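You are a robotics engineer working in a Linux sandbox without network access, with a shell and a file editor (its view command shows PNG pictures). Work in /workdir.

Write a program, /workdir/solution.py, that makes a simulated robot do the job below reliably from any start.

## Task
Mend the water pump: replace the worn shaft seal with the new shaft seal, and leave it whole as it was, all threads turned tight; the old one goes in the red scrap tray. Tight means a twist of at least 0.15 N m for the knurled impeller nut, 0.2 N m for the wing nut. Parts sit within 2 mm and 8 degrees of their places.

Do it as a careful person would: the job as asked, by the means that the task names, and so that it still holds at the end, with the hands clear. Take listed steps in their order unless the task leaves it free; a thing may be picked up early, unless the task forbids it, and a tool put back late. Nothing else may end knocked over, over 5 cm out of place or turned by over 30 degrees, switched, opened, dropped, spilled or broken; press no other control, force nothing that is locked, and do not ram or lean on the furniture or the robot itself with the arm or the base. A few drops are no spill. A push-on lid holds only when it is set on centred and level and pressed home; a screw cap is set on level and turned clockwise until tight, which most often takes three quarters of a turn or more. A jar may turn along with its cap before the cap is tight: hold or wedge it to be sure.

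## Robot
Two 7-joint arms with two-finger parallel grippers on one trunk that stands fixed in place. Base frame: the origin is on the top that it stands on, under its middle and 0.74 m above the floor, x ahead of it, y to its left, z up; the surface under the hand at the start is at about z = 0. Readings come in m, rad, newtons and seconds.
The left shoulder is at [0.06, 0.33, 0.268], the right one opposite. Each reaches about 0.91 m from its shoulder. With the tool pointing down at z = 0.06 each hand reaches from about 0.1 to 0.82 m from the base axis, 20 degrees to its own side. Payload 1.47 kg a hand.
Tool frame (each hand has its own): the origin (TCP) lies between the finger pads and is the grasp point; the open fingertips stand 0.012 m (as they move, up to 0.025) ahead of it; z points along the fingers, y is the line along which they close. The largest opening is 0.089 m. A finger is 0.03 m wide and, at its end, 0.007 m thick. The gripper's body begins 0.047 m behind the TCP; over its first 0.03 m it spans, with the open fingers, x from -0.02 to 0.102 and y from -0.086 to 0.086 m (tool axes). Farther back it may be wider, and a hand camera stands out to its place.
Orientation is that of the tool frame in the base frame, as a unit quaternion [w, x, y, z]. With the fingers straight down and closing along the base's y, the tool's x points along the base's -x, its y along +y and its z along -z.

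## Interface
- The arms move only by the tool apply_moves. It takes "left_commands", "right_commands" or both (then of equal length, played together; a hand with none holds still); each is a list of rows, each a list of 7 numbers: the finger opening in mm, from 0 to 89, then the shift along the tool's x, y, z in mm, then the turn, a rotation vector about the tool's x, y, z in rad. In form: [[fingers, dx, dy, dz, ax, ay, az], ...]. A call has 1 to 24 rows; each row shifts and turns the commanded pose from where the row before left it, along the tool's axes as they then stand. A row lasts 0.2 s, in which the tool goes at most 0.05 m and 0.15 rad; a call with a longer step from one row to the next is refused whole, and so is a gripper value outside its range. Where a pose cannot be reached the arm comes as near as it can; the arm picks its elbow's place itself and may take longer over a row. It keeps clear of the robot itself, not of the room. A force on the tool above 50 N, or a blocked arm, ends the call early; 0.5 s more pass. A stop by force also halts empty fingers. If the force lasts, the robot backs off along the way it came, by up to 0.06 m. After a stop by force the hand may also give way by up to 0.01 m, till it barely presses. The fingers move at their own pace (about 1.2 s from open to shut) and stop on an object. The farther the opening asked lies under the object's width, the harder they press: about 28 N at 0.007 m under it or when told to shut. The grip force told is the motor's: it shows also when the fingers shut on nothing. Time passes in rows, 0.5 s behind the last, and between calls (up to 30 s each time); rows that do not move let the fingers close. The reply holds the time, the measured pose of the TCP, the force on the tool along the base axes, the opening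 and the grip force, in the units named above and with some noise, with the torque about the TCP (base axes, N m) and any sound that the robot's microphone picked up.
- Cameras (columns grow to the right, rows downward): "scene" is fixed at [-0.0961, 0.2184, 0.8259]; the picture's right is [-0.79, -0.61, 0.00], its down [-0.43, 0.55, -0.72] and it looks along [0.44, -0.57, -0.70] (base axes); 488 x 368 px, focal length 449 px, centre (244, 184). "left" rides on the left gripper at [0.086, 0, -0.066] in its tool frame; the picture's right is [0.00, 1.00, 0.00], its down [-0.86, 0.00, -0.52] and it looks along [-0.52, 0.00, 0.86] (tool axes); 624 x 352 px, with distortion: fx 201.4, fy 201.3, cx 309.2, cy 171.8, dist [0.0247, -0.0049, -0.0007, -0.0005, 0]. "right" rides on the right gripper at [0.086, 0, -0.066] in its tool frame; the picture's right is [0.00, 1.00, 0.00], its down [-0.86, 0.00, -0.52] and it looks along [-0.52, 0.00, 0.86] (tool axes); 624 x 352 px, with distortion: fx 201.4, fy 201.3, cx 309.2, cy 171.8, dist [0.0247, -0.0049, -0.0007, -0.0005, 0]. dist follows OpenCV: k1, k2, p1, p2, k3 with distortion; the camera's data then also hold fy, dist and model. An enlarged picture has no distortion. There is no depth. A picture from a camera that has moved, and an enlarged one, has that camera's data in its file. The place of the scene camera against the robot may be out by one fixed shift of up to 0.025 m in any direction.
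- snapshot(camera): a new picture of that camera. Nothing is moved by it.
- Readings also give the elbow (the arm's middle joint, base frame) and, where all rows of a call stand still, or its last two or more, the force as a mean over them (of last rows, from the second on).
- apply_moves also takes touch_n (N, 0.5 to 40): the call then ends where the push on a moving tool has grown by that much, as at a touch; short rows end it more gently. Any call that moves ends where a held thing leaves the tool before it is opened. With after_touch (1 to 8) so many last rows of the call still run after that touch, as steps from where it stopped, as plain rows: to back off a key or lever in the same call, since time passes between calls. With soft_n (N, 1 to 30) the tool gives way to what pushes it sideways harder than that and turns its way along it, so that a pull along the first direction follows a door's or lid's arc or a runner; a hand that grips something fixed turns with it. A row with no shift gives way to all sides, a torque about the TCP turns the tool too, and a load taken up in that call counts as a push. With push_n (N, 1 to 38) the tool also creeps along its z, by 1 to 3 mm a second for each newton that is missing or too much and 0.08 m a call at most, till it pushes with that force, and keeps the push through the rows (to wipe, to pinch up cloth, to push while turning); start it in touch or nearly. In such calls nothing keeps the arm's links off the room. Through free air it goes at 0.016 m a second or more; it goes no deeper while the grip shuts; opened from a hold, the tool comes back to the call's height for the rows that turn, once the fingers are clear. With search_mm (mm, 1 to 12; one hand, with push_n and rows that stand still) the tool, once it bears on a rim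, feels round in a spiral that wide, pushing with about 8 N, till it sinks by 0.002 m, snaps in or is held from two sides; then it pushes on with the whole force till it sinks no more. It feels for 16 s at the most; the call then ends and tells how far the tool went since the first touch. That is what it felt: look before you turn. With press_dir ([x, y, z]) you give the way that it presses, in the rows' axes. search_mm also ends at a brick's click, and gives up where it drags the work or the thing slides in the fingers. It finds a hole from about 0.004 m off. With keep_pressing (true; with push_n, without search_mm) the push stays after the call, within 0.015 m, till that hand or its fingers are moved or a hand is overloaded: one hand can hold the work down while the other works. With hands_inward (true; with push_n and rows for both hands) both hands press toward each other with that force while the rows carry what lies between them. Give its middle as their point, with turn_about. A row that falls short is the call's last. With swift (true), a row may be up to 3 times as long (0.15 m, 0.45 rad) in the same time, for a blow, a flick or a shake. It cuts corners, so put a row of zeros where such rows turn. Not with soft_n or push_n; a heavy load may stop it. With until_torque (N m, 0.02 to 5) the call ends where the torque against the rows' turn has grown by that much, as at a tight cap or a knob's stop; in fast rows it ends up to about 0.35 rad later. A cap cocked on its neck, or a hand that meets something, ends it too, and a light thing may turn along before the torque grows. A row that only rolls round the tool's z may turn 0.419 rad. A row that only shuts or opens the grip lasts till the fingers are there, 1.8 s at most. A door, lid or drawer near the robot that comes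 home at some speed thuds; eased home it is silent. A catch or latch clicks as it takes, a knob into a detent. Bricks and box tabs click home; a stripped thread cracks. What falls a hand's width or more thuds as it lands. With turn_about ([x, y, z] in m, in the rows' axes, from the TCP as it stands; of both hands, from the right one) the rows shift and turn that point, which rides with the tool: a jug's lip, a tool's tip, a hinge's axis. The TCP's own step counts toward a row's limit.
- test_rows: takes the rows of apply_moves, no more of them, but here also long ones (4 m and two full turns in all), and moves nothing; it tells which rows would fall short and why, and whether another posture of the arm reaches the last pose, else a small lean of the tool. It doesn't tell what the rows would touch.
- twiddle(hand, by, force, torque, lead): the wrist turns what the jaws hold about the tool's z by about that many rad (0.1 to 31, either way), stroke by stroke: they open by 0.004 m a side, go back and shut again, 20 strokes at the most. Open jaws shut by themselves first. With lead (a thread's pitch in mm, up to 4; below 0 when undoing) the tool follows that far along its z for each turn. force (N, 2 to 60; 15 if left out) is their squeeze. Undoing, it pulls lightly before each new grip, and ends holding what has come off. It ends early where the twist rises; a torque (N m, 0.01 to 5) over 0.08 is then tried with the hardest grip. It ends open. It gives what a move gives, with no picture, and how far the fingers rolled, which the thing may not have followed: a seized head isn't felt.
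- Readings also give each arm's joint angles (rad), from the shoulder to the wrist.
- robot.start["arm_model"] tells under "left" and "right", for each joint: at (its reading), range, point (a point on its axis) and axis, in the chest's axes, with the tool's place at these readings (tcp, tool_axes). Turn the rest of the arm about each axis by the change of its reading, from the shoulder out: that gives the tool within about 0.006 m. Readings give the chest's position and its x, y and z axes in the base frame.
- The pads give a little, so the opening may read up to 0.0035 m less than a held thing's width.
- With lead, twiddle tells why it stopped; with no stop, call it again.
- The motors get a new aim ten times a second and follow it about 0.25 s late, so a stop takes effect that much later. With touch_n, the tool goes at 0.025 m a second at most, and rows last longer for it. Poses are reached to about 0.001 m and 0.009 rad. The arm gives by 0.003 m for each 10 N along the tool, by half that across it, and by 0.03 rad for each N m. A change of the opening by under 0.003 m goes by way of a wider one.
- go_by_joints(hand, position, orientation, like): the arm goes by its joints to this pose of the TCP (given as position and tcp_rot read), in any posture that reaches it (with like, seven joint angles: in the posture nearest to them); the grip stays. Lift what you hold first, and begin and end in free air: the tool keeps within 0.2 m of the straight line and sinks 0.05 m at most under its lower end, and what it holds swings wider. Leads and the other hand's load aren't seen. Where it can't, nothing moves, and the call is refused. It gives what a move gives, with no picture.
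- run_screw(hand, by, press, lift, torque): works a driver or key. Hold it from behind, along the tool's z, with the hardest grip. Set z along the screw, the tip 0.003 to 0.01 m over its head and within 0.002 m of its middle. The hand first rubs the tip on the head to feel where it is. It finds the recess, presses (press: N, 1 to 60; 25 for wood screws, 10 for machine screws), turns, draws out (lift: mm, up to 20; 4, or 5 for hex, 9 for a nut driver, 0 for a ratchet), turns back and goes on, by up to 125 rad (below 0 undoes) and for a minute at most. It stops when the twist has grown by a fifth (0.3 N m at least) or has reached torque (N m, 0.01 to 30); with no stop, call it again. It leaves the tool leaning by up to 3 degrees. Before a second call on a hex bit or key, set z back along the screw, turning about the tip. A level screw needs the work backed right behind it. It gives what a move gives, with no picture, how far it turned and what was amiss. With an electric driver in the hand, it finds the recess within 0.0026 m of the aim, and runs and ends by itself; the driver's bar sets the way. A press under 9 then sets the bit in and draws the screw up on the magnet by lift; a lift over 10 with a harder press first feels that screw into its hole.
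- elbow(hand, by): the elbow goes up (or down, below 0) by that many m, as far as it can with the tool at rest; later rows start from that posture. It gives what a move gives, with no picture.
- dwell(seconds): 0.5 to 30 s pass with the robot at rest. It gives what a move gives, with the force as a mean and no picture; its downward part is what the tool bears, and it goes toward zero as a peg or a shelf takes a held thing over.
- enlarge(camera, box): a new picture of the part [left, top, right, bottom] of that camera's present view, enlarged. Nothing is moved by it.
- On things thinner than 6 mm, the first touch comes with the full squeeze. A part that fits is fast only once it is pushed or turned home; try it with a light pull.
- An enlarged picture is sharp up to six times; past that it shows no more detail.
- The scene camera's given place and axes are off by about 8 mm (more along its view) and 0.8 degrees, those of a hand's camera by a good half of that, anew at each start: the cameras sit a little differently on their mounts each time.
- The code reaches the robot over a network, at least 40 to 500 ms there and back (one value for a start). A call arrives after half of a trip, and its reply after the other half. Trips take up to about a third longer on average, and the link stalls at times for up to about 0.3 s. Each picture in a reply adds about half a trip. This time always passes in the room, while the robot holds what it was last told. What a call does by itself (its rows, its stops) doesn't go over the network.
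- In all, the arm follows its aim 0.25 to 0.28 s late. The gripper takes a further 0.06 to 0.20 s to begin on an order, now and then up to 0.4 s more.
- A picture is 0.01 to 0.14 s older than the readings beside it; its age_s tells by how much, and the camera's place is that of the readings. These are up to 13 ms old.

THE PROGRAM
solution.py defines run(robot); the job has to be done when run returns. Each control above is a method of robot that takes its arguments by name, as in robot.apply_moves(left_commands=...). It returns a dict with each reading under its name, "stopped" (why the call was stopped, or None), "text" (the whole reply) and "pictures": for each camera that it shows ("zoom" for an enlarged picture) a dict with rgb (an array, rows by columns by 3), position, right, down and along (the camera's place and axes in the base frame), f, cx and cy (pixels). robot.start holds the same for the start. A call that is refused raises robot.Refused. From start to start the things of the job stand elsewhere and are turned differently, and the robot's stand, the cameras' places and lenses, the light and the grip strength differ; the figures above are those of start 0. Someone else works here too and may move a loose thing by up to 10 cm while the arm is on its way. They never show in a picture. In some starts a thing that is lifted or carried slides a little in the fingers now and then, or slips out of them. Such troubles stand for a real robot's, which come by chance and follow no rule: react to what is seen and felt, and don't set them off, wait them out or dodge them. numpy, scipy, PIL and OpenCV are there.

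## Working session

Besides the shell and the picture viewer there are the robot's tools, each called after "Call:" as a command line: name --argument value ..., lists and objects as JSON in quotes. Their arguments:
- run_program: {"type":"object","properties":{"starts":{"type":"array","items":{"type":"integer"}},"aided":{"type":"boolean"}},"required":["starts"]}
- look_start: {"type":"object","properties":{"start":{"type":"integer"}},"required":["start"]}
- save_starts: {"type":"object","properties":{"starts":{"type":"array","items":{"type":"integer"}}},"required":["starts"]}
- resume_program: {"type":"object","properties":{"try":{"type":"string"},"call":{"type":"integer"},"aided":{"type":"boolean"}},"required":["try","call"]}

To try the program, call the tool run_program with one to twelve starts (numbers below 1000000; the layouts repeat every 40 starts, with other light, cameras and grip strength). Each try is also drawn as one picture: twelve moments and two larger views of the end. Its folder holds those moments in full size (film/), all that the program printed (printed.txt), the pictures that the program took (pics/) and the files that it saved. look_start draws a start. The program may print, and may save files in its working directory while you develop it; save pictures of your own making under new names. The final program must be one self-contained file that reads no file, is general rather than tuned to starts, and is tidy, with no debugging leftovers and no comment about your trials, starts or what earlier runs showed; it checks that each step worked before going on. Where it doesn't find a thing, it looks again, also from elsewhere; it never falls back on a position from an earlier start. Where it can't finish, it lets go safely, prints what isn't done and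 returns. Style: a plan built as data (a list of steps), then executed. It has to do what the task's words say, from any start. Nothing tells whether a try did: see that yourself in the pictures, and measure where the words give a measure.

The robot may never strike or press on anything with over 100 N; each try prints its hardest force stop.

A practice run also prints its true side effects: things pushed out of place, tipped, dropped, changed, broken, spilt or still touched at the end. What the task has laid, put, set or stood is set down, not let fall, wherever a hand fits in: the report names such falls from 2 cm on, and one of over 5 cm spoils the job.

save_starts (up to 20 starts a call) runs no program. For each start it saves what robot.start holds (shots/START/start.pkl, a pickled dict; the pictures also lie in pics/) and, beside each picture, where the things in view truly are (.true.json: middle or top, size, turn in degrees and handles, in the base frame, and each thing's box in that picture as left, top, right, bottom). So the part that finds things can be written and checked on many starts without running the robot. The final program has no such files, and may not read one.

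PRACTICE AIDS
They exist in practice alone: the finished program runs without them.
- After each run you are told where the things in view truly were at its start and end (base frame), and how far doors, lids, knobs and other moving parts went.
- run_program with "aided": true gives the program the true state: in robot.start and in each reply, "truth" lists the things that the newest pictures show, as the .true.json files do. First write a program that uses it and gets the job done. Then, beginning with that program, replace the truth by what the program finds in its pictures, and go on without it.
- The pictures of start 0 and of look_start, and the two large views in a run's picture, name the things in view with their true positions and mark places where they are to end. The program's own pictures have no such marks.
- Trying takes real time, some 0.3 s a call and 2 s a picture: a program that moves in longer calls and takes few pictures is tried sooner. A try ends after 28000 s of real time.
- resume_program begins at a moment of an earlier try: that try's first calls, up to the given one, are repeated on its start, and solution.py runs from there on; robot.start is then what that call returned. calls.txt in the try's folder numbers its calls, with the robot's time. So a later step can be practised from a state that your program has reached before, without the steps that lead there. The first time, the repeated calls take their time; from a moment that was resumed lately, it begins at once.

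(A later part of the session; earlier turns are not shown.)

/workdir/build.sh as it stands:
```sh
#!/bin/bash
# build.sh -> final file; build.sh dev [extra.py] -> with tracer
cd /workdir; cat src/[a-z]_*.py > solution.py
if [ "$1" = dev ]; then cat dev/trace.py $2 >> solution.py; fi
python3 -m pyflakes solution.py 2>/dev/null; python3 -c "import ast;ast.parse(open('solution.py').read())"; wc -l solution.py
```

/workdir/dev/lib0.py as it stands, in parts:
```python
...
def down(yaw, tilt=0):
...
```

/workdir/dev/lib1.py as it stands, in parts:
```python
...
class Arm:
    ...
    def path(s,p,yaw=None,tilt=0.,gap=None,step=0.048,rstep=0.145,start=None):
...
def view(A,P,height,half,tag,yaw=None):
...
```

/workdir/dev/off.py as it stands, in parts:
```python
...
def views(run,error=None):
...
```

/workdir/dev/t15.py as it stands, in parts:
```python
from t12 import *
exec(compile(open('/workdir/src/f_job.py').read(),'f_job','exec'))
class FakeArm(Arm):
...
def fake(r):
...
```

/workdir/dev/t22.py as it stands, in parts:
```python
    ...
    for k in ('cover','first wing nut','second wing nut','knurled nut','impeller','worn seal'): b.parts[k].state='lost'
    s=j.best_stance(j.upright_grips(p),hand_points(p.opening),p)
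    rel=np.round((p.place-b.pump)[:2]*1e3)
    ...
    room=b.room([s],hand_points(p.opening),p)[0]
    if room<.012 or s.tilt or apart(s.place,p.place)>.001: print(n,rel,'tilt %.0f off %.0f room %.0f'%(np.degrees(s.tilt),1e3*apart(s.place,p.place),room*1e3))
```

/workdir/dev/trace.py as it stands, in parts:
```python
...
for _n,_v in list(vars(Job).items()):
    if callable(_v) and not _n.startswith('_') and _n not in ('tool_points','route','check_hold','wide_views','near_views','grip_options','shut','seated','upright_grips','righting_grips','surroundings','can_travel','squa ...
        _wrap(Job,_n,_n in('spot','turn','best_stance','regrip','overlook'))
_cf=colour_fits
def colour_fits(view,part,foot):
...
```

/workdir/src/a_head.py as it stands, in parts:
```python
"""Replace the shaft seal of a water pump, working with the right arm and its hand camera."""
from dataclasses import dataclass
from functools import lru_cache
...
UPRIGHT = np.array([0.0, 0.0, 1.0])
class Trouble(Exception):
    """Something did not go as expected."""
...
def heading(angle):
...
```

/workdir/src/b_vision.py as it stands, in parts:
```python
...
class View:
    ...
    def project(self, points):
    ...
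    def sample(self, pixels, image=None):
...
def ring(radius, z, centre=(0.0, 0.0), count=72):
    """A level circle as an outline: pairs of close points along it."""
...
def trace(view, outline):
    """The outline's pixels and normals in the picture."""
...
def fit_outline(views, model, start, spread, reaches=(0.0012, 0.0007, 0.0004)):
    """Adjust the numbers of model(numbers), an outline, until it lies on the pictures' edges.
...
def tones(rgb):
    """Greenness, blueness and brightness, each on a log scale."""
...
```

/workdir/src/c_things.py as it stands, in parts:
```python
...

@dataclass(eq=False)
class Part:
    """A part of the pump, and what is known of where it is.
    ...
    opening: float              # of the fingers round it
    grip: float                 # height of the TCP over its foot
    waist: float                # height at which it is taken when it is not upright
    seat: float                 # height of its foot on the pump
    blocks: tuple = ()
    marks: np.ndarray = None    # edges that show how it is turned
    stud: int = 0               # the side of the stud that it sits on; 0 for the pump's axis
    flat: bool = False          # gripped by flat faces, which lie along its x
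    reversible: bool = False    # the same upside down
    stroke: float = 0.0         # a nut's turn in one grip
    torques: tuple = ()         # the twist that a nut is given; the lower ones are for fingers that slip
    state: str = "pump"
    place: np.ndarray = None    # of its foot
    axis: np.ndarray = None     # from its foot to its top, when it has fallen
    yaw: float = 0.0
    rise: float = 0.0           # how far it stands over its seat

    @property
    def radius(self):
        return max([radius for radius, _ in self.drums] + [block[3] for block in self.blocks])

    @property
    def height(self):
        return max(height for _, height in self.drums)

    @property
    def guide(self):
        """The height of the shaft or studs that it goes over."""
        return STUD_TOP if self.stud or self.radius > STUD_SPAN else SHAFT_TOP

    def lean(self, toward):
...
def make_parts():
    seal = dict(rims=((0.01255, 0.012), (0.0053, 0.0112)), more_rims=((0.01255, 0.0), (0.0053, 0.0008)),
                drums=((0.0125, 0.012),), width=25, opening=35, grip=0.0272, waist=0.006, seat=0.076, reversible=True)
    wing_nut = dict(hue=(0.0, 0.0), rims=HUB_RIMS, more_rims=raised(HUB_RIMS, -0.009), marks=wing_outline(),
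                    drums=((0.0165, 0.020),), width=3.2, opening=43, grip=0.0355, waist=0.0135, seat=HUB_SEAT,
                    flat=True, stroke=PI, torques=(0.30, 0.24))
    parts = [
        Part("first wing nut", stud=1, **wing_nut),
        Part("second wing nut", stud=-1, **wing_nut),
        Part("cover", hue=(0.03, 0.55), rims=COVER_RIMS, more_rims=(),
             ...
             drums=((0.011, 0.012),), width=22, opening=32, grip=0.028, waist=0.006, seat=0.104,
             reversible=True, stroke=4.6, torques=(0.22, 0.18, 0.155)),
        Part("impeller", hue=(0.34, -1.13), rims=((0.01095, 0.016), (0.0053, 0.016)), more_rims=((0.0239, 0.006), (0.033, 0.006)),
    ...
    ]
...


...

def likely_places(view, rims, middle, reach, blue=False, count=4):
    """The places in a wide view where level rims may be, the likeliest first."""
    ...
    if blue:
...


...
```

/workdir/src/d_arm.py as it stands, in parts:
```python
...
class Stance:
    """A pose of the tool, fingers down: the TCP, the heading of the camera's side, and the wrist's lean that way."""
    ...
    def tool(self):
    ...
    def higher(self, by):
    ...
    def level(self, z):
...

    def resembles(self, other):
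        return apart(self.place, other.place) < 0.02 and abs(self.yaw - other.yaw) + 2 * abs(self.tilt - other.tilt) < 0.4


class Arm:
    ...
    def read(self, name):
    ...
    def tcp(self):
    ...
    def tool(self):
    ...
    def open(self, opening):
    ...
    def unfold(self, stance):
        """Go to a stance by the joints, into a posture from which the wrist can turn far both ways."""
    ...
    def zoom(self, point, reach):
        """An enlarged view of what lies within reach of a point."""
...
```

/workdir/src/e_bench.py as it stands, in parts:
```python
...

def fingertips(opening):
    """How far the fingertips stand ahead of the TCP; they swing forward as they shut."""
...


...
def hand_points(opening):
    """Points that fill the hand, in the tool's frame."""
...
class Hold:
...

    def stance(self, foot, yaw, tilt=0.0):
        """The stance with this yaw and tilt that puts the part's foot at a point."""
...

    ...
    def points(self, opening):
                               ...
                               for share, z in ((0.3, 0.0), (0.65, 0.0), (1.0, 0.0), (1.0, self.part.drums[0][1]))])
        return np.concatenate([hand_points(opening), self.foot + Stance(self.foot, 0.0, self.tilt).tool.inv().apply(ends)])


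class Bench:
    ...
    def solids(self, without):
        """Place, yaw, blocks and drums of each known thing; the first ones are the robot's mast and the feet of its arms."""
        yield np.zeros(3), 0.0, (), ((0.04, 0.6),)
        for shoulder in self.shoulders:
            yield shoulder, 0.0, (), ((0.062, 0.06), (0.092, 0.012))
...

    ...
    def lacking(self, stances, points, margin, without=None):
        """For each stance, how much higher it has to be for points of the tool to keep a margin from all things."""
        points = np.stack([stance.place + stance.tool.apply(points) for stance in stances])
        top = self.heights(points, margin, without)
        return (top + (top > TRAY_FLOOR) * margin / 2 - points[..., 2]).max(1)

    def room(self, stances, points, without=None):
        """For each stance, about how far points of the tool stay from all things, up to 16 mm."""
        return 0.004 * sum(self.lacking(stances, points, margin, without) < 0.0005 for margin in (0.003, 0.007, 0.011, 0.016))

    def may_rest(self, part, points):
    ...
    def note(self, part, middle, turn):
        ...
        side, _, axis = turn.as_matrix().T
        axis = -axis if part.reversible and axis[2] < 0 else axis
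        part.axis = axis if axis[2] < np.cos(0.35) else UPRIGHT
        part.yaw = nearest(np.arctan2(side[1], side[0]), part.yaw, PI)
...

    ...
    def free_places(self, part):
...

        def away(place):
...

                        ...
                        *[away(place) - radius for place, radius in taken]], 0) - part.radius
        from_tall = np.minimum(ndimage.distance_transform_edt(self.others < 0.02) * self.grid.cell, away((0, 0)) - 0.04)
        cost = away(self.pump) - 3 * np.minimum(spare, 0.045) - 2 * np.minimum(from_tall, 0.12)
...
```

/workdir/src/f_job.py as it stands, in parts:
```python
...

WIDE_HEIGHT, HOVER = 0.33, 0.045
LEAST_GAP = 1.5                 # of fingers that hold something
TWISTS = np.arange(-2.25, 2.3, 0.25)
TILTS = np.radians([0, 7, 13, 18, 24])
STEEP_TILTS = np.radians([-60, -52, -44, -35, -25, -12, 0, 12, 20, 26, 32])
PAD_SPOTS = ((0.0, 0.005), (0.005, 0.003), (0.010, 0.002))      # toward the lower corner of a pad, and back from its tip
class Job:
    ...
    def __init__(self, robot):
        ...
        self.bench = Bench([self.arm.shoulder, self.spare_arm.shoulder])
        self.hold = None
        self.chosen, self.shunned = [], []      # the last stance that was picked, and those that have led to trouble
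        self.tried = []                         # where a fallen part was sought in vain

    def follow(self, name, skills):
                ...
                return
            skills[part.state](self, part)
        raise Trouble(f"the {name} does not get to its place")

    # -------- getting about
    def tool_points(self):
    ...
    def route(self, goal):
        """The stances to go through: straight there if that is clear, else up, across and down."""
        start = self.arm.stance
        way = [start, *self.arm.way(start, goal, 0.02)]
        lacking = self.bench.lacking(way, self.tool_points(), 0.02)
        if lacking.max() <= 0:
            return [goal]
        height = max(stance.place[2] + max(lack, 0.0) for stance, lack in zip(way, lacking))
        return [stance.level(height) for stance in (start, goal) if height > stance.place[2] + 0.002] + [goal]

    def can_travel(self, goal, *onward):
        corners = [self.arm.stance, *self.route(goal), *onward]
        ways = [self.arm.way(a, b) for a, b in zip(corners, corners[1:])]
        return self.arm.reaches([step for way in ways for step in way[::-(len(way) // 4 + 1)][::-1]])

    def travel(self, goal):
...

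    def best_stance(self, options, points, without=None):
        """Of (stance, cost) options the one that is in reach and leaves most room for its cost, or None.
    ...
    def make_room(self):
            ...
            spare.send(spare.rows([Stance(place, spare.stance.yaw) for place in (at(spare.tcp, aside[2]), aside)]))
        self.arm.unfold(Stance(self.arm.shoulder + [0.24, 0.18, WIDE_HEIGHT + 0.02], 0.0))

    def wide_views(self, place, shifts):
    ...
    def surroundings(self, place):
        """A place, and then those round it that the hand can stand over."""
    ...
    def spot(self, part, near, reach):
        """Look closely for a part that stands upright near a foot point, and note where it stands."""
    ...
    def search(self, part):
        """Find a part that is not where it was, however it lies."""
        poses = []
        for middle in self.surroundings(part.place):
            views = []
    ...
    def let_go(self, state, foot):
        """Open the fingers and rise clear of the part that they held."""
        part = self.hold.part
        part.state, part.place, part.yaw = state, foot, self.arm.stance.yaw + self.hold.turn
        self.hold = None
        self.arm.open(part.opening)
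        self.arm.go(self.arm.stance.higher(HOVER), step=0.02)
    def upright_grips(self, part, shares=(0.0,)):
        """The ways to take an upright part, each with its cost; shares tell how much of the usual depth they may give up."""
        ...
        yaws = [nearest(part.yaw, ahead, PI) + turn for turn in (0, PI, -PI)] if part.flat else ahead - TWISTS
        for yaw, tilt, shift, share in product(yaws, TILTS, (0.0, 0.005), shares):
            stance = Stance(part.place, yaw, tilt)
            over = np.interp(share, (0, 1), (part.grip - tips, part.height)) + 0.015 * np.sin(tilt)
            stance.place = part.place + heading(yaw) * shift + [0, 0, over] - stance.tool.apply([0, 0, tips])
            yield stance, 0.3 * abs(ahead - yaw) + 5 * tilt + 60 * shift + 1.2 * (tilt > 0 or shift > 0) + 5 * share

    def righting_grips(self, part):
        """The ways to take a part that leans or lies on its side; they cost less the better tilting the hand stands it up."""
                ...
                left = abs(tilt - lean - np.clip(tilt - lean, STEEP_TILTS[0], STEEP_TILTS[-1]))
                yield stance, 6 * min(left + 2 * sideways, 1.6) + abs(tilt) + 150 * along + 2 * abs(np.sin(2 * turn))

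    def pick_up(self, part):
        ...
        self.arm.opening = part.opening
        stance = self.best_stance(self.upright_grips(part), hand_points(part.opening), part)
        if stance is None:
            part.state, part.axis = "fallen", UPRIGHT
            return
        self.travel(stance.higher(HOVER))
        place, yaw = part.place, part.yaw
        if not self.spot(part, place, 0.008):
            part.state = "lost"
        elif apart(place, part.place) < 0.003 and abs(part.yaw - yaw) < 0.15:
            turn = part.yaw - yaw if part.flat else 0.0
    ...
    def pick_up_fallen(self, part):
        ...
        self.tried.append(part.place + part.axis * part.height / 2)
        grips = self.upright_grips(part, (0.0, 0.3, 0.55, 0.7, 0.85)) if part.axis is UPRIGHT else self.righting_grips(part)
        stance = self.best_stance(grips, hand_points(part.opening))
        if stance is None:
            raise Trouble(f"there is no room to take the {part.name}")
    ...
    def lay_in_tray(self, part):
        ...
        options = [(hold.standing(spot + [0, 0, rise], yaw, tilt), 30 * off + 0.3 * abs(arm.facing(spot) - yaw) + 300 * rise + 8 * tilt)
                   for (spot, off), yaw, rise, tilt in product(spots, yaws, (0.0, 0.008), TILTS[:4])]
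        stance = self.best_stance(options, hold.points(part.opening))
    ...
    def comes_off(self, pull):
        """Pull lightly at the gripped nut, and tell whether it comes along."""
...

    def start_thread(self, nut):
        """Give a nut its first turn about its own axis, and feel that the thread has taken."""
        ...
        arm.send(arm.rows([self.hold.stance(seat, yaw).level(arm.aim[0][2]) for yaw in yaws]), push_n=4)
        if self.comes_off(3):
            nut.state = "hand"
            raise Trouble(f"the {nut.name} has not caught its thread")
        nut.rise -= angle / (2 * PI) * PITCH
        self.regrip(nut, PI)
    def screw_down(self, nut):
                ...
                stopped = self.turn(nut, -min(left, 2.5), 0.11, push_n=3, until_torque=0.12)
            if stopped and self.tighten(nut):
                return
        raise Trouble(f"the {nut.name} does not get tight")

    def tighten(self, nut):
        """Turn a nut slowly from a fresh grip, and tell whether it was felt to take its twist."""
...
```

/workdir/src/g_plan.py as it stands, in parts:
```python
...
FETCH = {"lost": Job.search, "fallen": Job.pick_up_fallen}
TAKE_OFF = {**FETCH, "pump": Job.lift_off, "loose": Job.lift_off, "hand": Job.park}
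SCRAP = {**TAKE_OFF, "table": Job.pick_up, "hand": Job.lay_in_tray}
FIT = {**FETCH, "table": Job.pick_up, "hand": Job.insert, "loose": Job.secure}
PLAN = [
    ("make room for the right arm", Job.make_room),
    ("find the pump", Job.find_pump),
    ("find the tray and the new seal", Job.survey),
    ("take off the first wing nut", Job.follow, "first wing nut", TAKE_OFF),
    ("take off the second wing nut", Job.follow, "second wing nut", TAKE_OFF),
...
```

```bash
cd /workdir && cp -r src src_023 && python3 - <<'E'
import re
def sub(f,a,b,n=1):
    s=open(f).read(); assert s.count(a)>=1,(f,a); assert n==0 or s.count(a)==n,(f,a,s.count(a)); open(f,'w').write(s.replace(a,b))
J='src/f_job.py'; C='src/c_things.py'; B='src/e_bench.py'; D='src/d_arm.py'
sub(J,'''WIDE_HEIGHT, HOVER = 0.33, 0.045
''','''WIDE_HEIGHT, HIGHEST, HOVER = 0.33, 0.39, 0.045
''')
sub(J,'''TILTS = np.radians([0, 7, 13, 18, 24])
''','''TILTS = np.radians([0, 7, 13, 18, 24, 30, -12, -25, -35, -44])
''')
sub(J,'''        """The stances to go through: straight there if that is clear, else up, across and down."""
        start = self.arm.stance
        way = [start, *self.arm.way(start, goal, 0.02)]
        lacking = self.bench.lacking(way, self.tool_points(), 0.02)
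        if lacking.max() <= 0:
            return [goal]
        height = max(stance.place[2] + max(lack, 0.0) for stance, lack in zip(way, lacking))
        return [stance.level(height) for stance in (start, goal) if height > stance.place[2] + 0.002] + [goal]

    def can_travel(self, goal, *onward):
        corners = [self.arm.stance, *self.route(goal), *onward]
        ways = [self.arm.way(a, b) for a, b in zip(corners, corners[1:])]
''','''        """The stances to go through: straight there if that is clear, else up, across and down; across without a steep tilt."""
        start = self.arm.stance
        steep = [end for end in (start, goal) if abs(end.tilt) > 0.45 and not start.resembles(goal)]
        corners = [start, *[Stance(end.place, end.yaw, np.clip(end.tilt, -0.25, 0.25)) for end in steep], goal]
        way = [start] + [step for a, b in zip(corners, corners[1:]) for step in self.arm.way(a, b, 0.02)]
        lacking = self.bench.lacking(way, self.tool_points(), 0.02)
        if lacking.max() > 0:
            height = min(max(stance.place[2] + max(lack, 0.0) for stance, lack in zip(way, lacking)), HIGHEST)
            corners = [start, *[corner.level(height) for corner in corners], goal]
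        return [corner for corner in corners if not (corner.equals(start) or corner.equals(goal))] + [goal]

    def can_travel(self, goal, *onward):
        corners = [self.arm.stance, *self.route(goal), *onward]
        if max(corner.place[2] for corner in corners[1:]) > max(HIGHEST - 0.01, corners[0].place[2]):
            return False
        ways = [self.arm.way(a, b) for a, b in zip(corners, corners[1:])]
''')
sub(D,'''    def resembles(self, other):''','''    def equals(self, other):
        return np.linalg.norm(self.place - other.place) < 0.002 and abs(self.yaw - other.yaw) + abs(self.tilt - other.tilt) < 0.01

    def resembles(self, other):''')
sub(J,'''        self.hold = None
        self.chosen,''','''        self.home = Stance(self.arm.shoulder + [0.24, 0.18, WIDE_HEIGHT + 0.02], 0.0)
        self.hold = None
        self.chosen,''')
sub(J,'''        self.arm.unfold(Stance(self.arm.shoulder + [0.24, 0.18, WIDE_HEIGHT + 0.02], 0.0))
''','''        self.arm.unfold(self.home)
''')
sub(J,'''                return
            skills[part.state](self, part)
''','''                return
            self.straighten()
            skills[part.state](self, part)
''')
sub(J,'''    def best_stance(self, options,''','''    def straighten(self):
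        """Take the empty hand home and the arm into its first posture, if steep tilts have swung the elbow aside."""
        if not self.hold and abs(self.arm.read("joint angles")[2]) > 1.7:
            self.travel(self.home.level(HIGHEST))
            self.arm.unfold(self.home.level(HIGHEST))

    def best_stance(self, options,''')
# grips
sub(J,'''        for yaw, tilt, shift, share in product(yaws, TILTS, (0.0, 0.005), shares):
            stance = Stance(part.place, yaw, tilt)
            over = np.interp(share, (0, 1), (part.grip - tips, part.height)) + 0.015 * np.sin(tilt)
            stance.place = part.place + heading(yaw) * shift + [0, 0, over] - stance.tool.apply([0, 0, tips])
            yield stance, 0.3 * abs(ahead - yaw) + 5 * tilt + 60 * shift + 1.2 * (tilt > 0 or shift > 0) + 5 * share
''','''        usual = part.height + tips - part.grip
        for tilt, along, share in product(TILTS, (0.0, -0.005, 0.005, -0.009, 0.009), shares):
            depth = usual * (1 - share) - 0.015 * abs(np.sin(tilt)) + along * np.sin(tilt)
            cost = 3 * abs(tilt) + 1.2 * (tilt != 0 or along != 0) + 15000 * along ** 2 + 4 * (1 - depth / usual)
            for yaw in yaws if depth > 0.0028 else ():
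                stance = Stance(part.place, yaw, tilt)
                stance.place = part.place + [0, 0, part.height - depth] - stance.tool.apply([along, 0, tips])
                yield stance, cost + 0.3 * abs(ahead - yaw)

    def best_upright_grip(self, part):
        points = hand_points(part.opening)
        return (self.best_stance(self.upright_grips(part), points, part)
                or self.best_stance(self.upright_grips(part, (0.25, 0.45, 0.65)), points, part))
''')
sub(J,'''                yield stance, 6 * min(left + 2 * sideways, 1.6) + abs''','''                yield stance, 6 * min(left + 2 * sideways, max(np.arccos(part.axis[2]), 1.6)) + abs''')
sub(J,'''        stance = self.best_stance(self.upright_grips(part), hand_points(part.opening), part)
        if stance is None:
            part.state, part.axis = "fallen", UPRIGHT
            return
        self.travel(stance.higher(HOVER))
        place, yaw = part.place, part.yaw
        if not self.spot(part, place, 0.008):
            part.state = "lost"
        elif apart''','''        stance = self.best_upright_grip(part)
        if stance is None:
            part.state = "lost"
            raise Trouble(f"there is no room to take the {part.name}")
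        self.travel(stance.higher(HOVER))
        place, yaw = part.place, part.yaw
        if not self.spot(part, place, 0.008):
            part.state = "lost"
        elif part.chamfer and part.tumbled and not shows_chamfer(self.arm.zoom(part.place + UPRIGHT * part.height, 0.025), part):
            part.state, part.place, part.axis = "fallen", part.place + UPRIGHT * part.height, -UPRIGHT
        elif apart''')
sub(J,'''        grips = self.upright_grips(part, (0.0, 0.3, 0.55, 0.7, 0.85)) if part.axis is UPRIGHT else self.righting_grips(part)
        stance = self.best_stance(grips, hand_points(part.opening))
''','''        if part.axis is UPRIGHT:
            stance = self.best_upright_grip(part)
        else:
            stance = self.best_stance(self.righting_grips(part), hand_points(part.opening))
''')
sub(J,'''        poses = []
        for middle in self.surroundings(part.place):''','''        poses, part.tumbled = [], True
        for middle in self.surroundings(part.place):''')
sub(J,'''        part = self.hold.part
        part.state, part.place, part.yaw = state, foot, self.arm.stance.yaw + self.hold.turn
''','''        part = self.hold.part
        part.state, part.place, part.yaw = state, foot, self.arm.stance.yaw + self.hold.turn
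        part.axis = self.arm.tool.apply(self.hold.axes.apply(UPRIGHT))
''')
sub(B,'''        return np.concatenate([hand_points(opening), self.foot + Stance(self.foot, 0.0, self.tilt).tool.inv().apply(ends)])
''','''        return np.concatenate([hand_points(opening), self.foot + self.axes.apply(ends)])
''')
sub(B,'''    def stance(self, foot, yaw, tilt=0.0):''','''    @property
    def axes(self):
        """The part's axes in the tool's frame."""
        return Stance(self.foot, 0.0, self.tilt).tool.inv()

    def stance(self, foot, yaw, tilt=0.0):''')
sub(B,'''        axis = -axis if part.reversible and axis[2] < 0 else axis
''','''        axis = -axis if part.reversible and axis @ (part.axis + UPRIGHT) < 0 else axis
''')
sub(B,'''away((0, 0)) - 0.04)''','''away((0, 0)) - 0.07)''')
sub(C,'''    reversible: bool = False    # the same upside down
''','''    reversible: bool = False    # has the same outline upside down
    chamfer: bool = False       # its bore has one, and that end has to be up
''')
sub(C,'''    axis: np.ndarray = None     # from its foot to its top, when it has fallen
''','''    axis: np.ndarray = field(default_factory=lambda: UPRIGHT)       # from its foot to its top
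    tumbled: bool = False       # has been lost from sight, and may have turned over
''')
sub('src/a_head.py','import dataclass','import dataclass, field')
sub(C,'''reversible=True, stroke=4.6''','''reversible=True, chamfer=True, stroke=4.6''')
sub(C,'''def likely_places(''','''def shows_chamfer(view, part):
    """Whether the bore of a standing part has a chamfer on top: a ring round it that is shaded unlike the face."""
    (radius, height), _ = part.rims
    top = part.place + UPRIGHT * height
    x = fit_outline([view], lambda x: ring(x[2], top[2], x), [*top[:2], radius], [0.001, 0.001, 0.0005], (0.0005, 0.0003))
    bore, edge, face = (tones(view.sample(view.project(ring(share * x[2], top[2], x)[:, 0]), view.rgb))[:, 2]
                        for share in (0.276, 0.333, 0.4))
    return np.abs(edge - face).mean() > 0.25 * np.abs(bore - face).mean()


def likely_places(''')
sub(J,'''            if stopped and self.tighten(nut):
                return
''','''            if stopped and self.tighten(nut):
                return
            if nut.rise == 0:
                self.check_thread(nut)
''')
sub(J,'''        if self.comes_off(3):
            nut.state = "hand"
            raise Trouble(f"the {nut.name} has not caught its thread")
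''','''        self.check_thread(nut)
''')
sub(J,'''    def start_thread(self, nut):''','''    def check_thread(self, nut):
        if self.comes_off(3):
            nut.state, nut.tumbled = "hand", True
            raise Trouble(f"the {nut.name} has not caught its thread")

    def start_thread(self, nut):''')
sub(J,'''TILTS[:4])]''','''TILTS[:4])]''')
E
sed -i 's/s=j.best_stance(j.upright_grips(p),hand_points(p.opening),p)/t0=time.time(); s=j.best_upright_grip(p); t0=time.time()-t0/; s/room\*1e3))/room*1e3),"z %.1f twist %.0f %.1fs"%(s.place[2]*1e3,np.degrees(j.arm.facing(s.place)-s.yaw),t0))/' dev/t22.py; python3 dev/t22.py
cat > /tmp/b.py <<'E'
exec(open('/workdir/dev/off.py').read())
import re,os
P=make_parts()['knurled nut']; out={}
for run in sorted(glob.glob('/workdir/runs/02[13]_start*')):
    V=None
    for l in open(run+'/log.txt'):
        m=re.search(r'< spot (knurled nut) near .*? True \[(.*?)\].*tilt (\d+).*pic (\d+)',l)
        if m and int(m[3]) in (0,180):
            if V is None: M,V=views(os.path.basename(run))
            P.place=np.array(eval(m[2]))/1e3; v=V[int(m[4])]
            k=(bool(P.place[2]>.05),bool(v.tcp[2]>.2),int(m[3]),bool(shows_chamfer(v,P))); out[k]=out.get(k,0)+1
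print(out)
E
python3 /tmp/b.py
```

```text
0 [ -54. -252.] tilt 13 off 1 room 16 z 29.9 twist -0 0.2s
1 [100.  49.] tilt 13 off 6 room 4 z 29.9 twist -42 0.7s
2 [ 79. -82.] tilt 0 off 0 room 8 z 27.2 twist 57 0.7s
3 [  60. -102.] tilt 7 off 3 room 16 z 28.8 twist 114 0.5s
4 [  2. -95.] tilt 18 off 8 room 4 z 30.6 twist 113 0.6s
5 [-65.  91.] tilt 0 off 0 room 4 z 27.2 twist -57 0.7s
7 [-44. 105.] tilt 7 off 8 room 16 z 28.8 twist -14 0.7s
8 [ 90. -59.] tilt 0 off 5 room 4 z 27.2 twist 85 0.7s
9 [ -14. -238.] tilt 13 off 1 room 16 z 29.9 twist -0 0.2s
11 [-81. -57.] tilt 0 off 0 room 4 z 27.2 twist -115 0.6s
12 [-89. -70.] tilt -44 off 11 room 12 z 30.6 twist 75 0.4s
13 [ -95. -129.] tilt 13 off 10 room 12 z 29.9 twist 27 0.2s
14 [  -9. -111.] tilt 0 off 5 room 4 z 27.2 twist 113 0.6s
15 [ -83. -195.] tilt 18 off 12 room 12 z 30.6 twist -0 0.2s
17 [-67.  94.] tilt 0 off 0 room 8 z 27.2 twist -57 0.6s
18 [ -22. -241.] tilt 7 off 3 room 16 z 28.8 twist 0 0.4s
19 [-97. -97.] tilt 7 off 2 room 16 z 28.8 twist -14 0.4s
21 [ 35. -80.] tilt 13 off 14 room 4 z 29.9 twist 112 0.7s
22 [  -6. -111.] tilt 18 off 8 room 8 z 30.6 twist 83 0.4s
23 [ -39. -242.] tilt 7 off 3 room 16 z 28.8 twist -14 0.3s
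24 [ 21. 120.] tilt 7 off 8 room 16 z 28.8 twist 0 0.8s
25 [ 90. -41.] tilt 0 off 5 room 4 z 27.2 twist 42 0.8s
26 [ -32. -105.] tilt 0 off 5 room 4 z 27.2 twist 44 0.4s
27 [28. 88.] tilt 18 off 8 room 4 z 30.6 twist -14 0.7s
28 [ 50. -91.] tilt 0 off 5 room 4 z 27.2 twist 99 0.5s
29 [ 21. 108.] tilt 18 off 3 room 16 z 30.6 twist -28 0.7s
30 [ 66. -92.] tilt 0 off 0 room 8 z 27.2 twist 100 0.8s
31 [ -82. -252.] tilt 7 off 3 room 16 z 28.8 twist 0 0.4s
32 [-100.  -30.] tilt -25 off 11 room 12 z 31.2 twist 90 0.3s
33 [-13. 138.] tilt 0 off 0 room 8 z 27.2 twist -14 0.7s
34 [ -88. -166.] tilt 24 off 6 room 4 z 33.6 twist -14 0.2s
35 [ -59. -254.] tilt 13 off 1 room 16 z 29.9 twist 0 0.2s
36 [ 94. -30.] tilt 0 off 0 room 4 z 27.2 twist 57 0.7s
37 [-74.  77.] NONE
38 [-88.  39.] NONE
{(True, False, 0, True): 26, (False, False, 0, True): 25, (False, True, 0, True): 3, (True, False, 0, False): 1, (False, False, 180, False): 15, (True, False, 180, False): 7, (False, True, 180, False): 1}
```

```bash
cd /workdir && cat > /tmp/sub.py <<'E'
def sub(f,a,b,n=1):
    s=open(f).read(); assert s.count(a)>=1,(f,a); assert n==0 or s.count(a)==n,(f,a,s.count(a)); open(f,'w').write(s.replace(a,b))
A='src/a_head.py'; V='src/b_vision.py'; J='src/f_job.py'; C='src/c_things.py'; B='src/e_bench.py'; D='src/d_arm.py'; G='src/g_plan.py'
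E
cp /tmp/sub.py dev/sub.py; python3 - <<'E'
exec(open('dev/sub.py').read())
sub(J,'''            height = min(max(stance.place[2] + max(lack, 0.0) for stance, lack in zip(way, lacking)), HIGHEST)
''','''            height = max(stance.place[2] + max(lack, 0.0) for stance, lack in zip(way, lacking))
''')
sub(J,'''        if max(corner.place[2] for corner in corners[1:]) > max(HIGHEST - 0.01, corners[0].place[2]):
            return False
''','')
sub(J,'WIDE_HEIGHT, HIGHEST, HOVER = 0.33, 0.39, 0.045','WIDE_HEIGHT, HOVER = 0.33, 0.045')
sub(J,'self.home.level(HIGHEST)','self.home.higher(0.05)',2)
sub(B,'''the first ones are the robot's mast and the feet of its arms."""
        yield np.zeros(3), 0.0, (), ((0.04, 0.6),)
''','''the first ones are the feet of the robot's mast and arms."""
        yield np.zeros(3), 0.0, (), ((MAST_RADIUS, 0.05),)
''')
sub(B,'''        points = np.stack([stance.place + stance.tool.apply(points) for stance in stances])
        top = self''','''        points = carried(points, stances)
        top = self''')
sub(B,'''        return 0.004 * sum(self.lacking(stances, points, margin, without) < 0.0005 for margin in (0.003, 0.007, 0.011, 0.016))
''','''        from_mast = np.linalg.norm(carried(points, stances)[..., :2], axis=-1).min(1) - MAST_RADIUS
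        return 0.004 * sum((self.lacking(stances, points, margin, without) < 0.0005) & (from_mast > margin)
                           for margin in (0.003, 0.007, 0.011, 0.016))
''')
sub(B,'''@dataclass(eq=False)
class Hold:''','''def carried(points, stances):
    """Where points of the tool's frame are in each of some stances."""
    return np.stack([stance.place + stance.tool.apply(points) for stance in stances])


@dataclass(eq=False)
class Hold:''')
sub(B,'''def fingertips(opening):''','''MAST_RADIUS = 0.04


def fingertips(opening):''')
sub(J,"cost = 3 * abs(tilt) + 1.2 * (tilt != 0 or along != 0) + 15000 * along ** 2 + 4 * (1 - depth / usual)","cost = 2.5 * abs(tilt) + 1.0 * (tilt != 0 or along != 0) + 12000 * along ** 2 + 2.5 * (1 - depth / usual)")
E
python3 dev/t22.py
```

```text
0 [ -54. -252.] tilt 13 off 6 room 16 z 29.9 twist -0 0.3s
1 [100.  49.] tilt 13 off 6 room 4 z 29.9 twist -42 0.9s
2 [ 79. -82.] tilt 7 off 3 room 16 z 28.8 twist 71 0.8s
3 [  60. -102.] tilt 7 off 3 room 16 z 28.8 twist 114 0.6s
4 [  2. -95.] tilt 18 off 12 room 8 z 30.6 twist 112 0.8s
5 [-65.  91.] tilt 7 off 8 room 16 z 28.8 twist -28 0.9s
7 [-44. 105.] tilt 7 off 8 room 16 z 28.8 twist -14 0.9s
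8 [ 90. -59.] tilt 0 off 5 room 4 z 27.2 twist 85 0.9s
9 [ -14. -238.] tilt 13 off 1 room 16 z 29.9 twist -0 0.2s
11 [-81. -57.] tilt 0 off 0 room 4 z 27.2 twist -115 0.7s
12 [-89. -70.] tilt -44 off 11 room 12 z 30.6 twist 75 0.4s
13 [ -95. -129.] tilt 13 off 10 room 12 z 29.9 twist 27 0.2s
14 [  -9. -111.] tilt 13 off 14 room 16 z 29.9 twist 96 0.6s
15 [ -83. -195.] tilt 18 off 12 room 12 z 30.6 twist -0 0.1s
17 [-67.  94.] tilt 7 off 3 room 16 z 28.8 twist -43 0.6s
18 [ -22. -241.] tilt 7 off 3 room 16 z 28.8 twist 0 0.5s
19 [-97. -97.] tilt 7 off 2 room 16 z 28.8 twist -14 0.3s
21 [ 35. -80.] tilt 13 off 14 room 4 z 29.9 twist 112 0.9s
22 [  -6. -111.] tilt 18 off 8 room 8 z 30.6 twist 83 0.5s
23 [ -39. -242.] tilt 7 off 3 room 16 z 28.8 twist -14 0.3s
24 [ 21. 120.] tilt 7 off 8 room 16 z 28.8 twist 0 0.9s
25 [ 90. -41.] tilt 7 off 12 room 12 z 28.8 twist 42 1.0s
26 [ -32. -105.] tilt 0 off 5 room 4 z 27.2 twist 44 0.6s
27 [28. 88.] tilt 18 off 12 room 8 z 30.6 twist -14 1.2s
28 [ 50. -91.] tilt 13 off 14 room 16 z 29.9 twist 126 0.8s
29 [ 21. 108.] tilt 13 off 10 room 16 z 29.9 twist 0 1.0s
30 [ 66. -92.] tilt 7 off 3 room 16 z 28.8 twist 114 1.1s
31 [ -82. -252.] tilt 7 off 3 room 16 z 28.8 twist 0 0.7s
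32 [-100.  -30.] tilt -25 off 11 room 12 z 31.2 twist 90 0.5s
33 [-13. 138.] tilt 7 off 3 room 16 z 28.8 twist 0 1.4s
34 [ -88. -166.] tilt 24 off 6 room 4 z 33.6 twist -14 0.4s
35 [ -59. -254.] tilt 13 off 6 room 16 z 29.9 twist 0 0.3s
36 [ 94. -30.] tilt 0 off 0 room 4 z 27.2 twist 57 1.4s
37 [-74.  77.] tilt 0 off 0 room 4 z 27.2 twist -43 1.6s
38 [-88.  39.] tilt 0 off 0 room 4 z 27.2 twist -100 1.4s
```

```bash
cd /workdir && python3 - <<'E'
exec(open('dev/sub.py').read())
sub('dev/trace.py','''_cf=colour_fits''','''for _d in (FETCH,TAKE_OFF,SCRAP,FIT):
    for _k in _d: _d[_k]=getattr(Job,_d[_k].__name__)
PLAN[:]=[(w,getattr(Job,f.__name__),*a) for w,f,*a in PLAN]
_cf=colour_fits''')
sub('dev/trace.py',"'can_travel','square_twist')","'can_travel','square_twist','straighten','best_upright_grip','check_thread')")
E
./build.sh dev
```

```text
1722 solution.py
```

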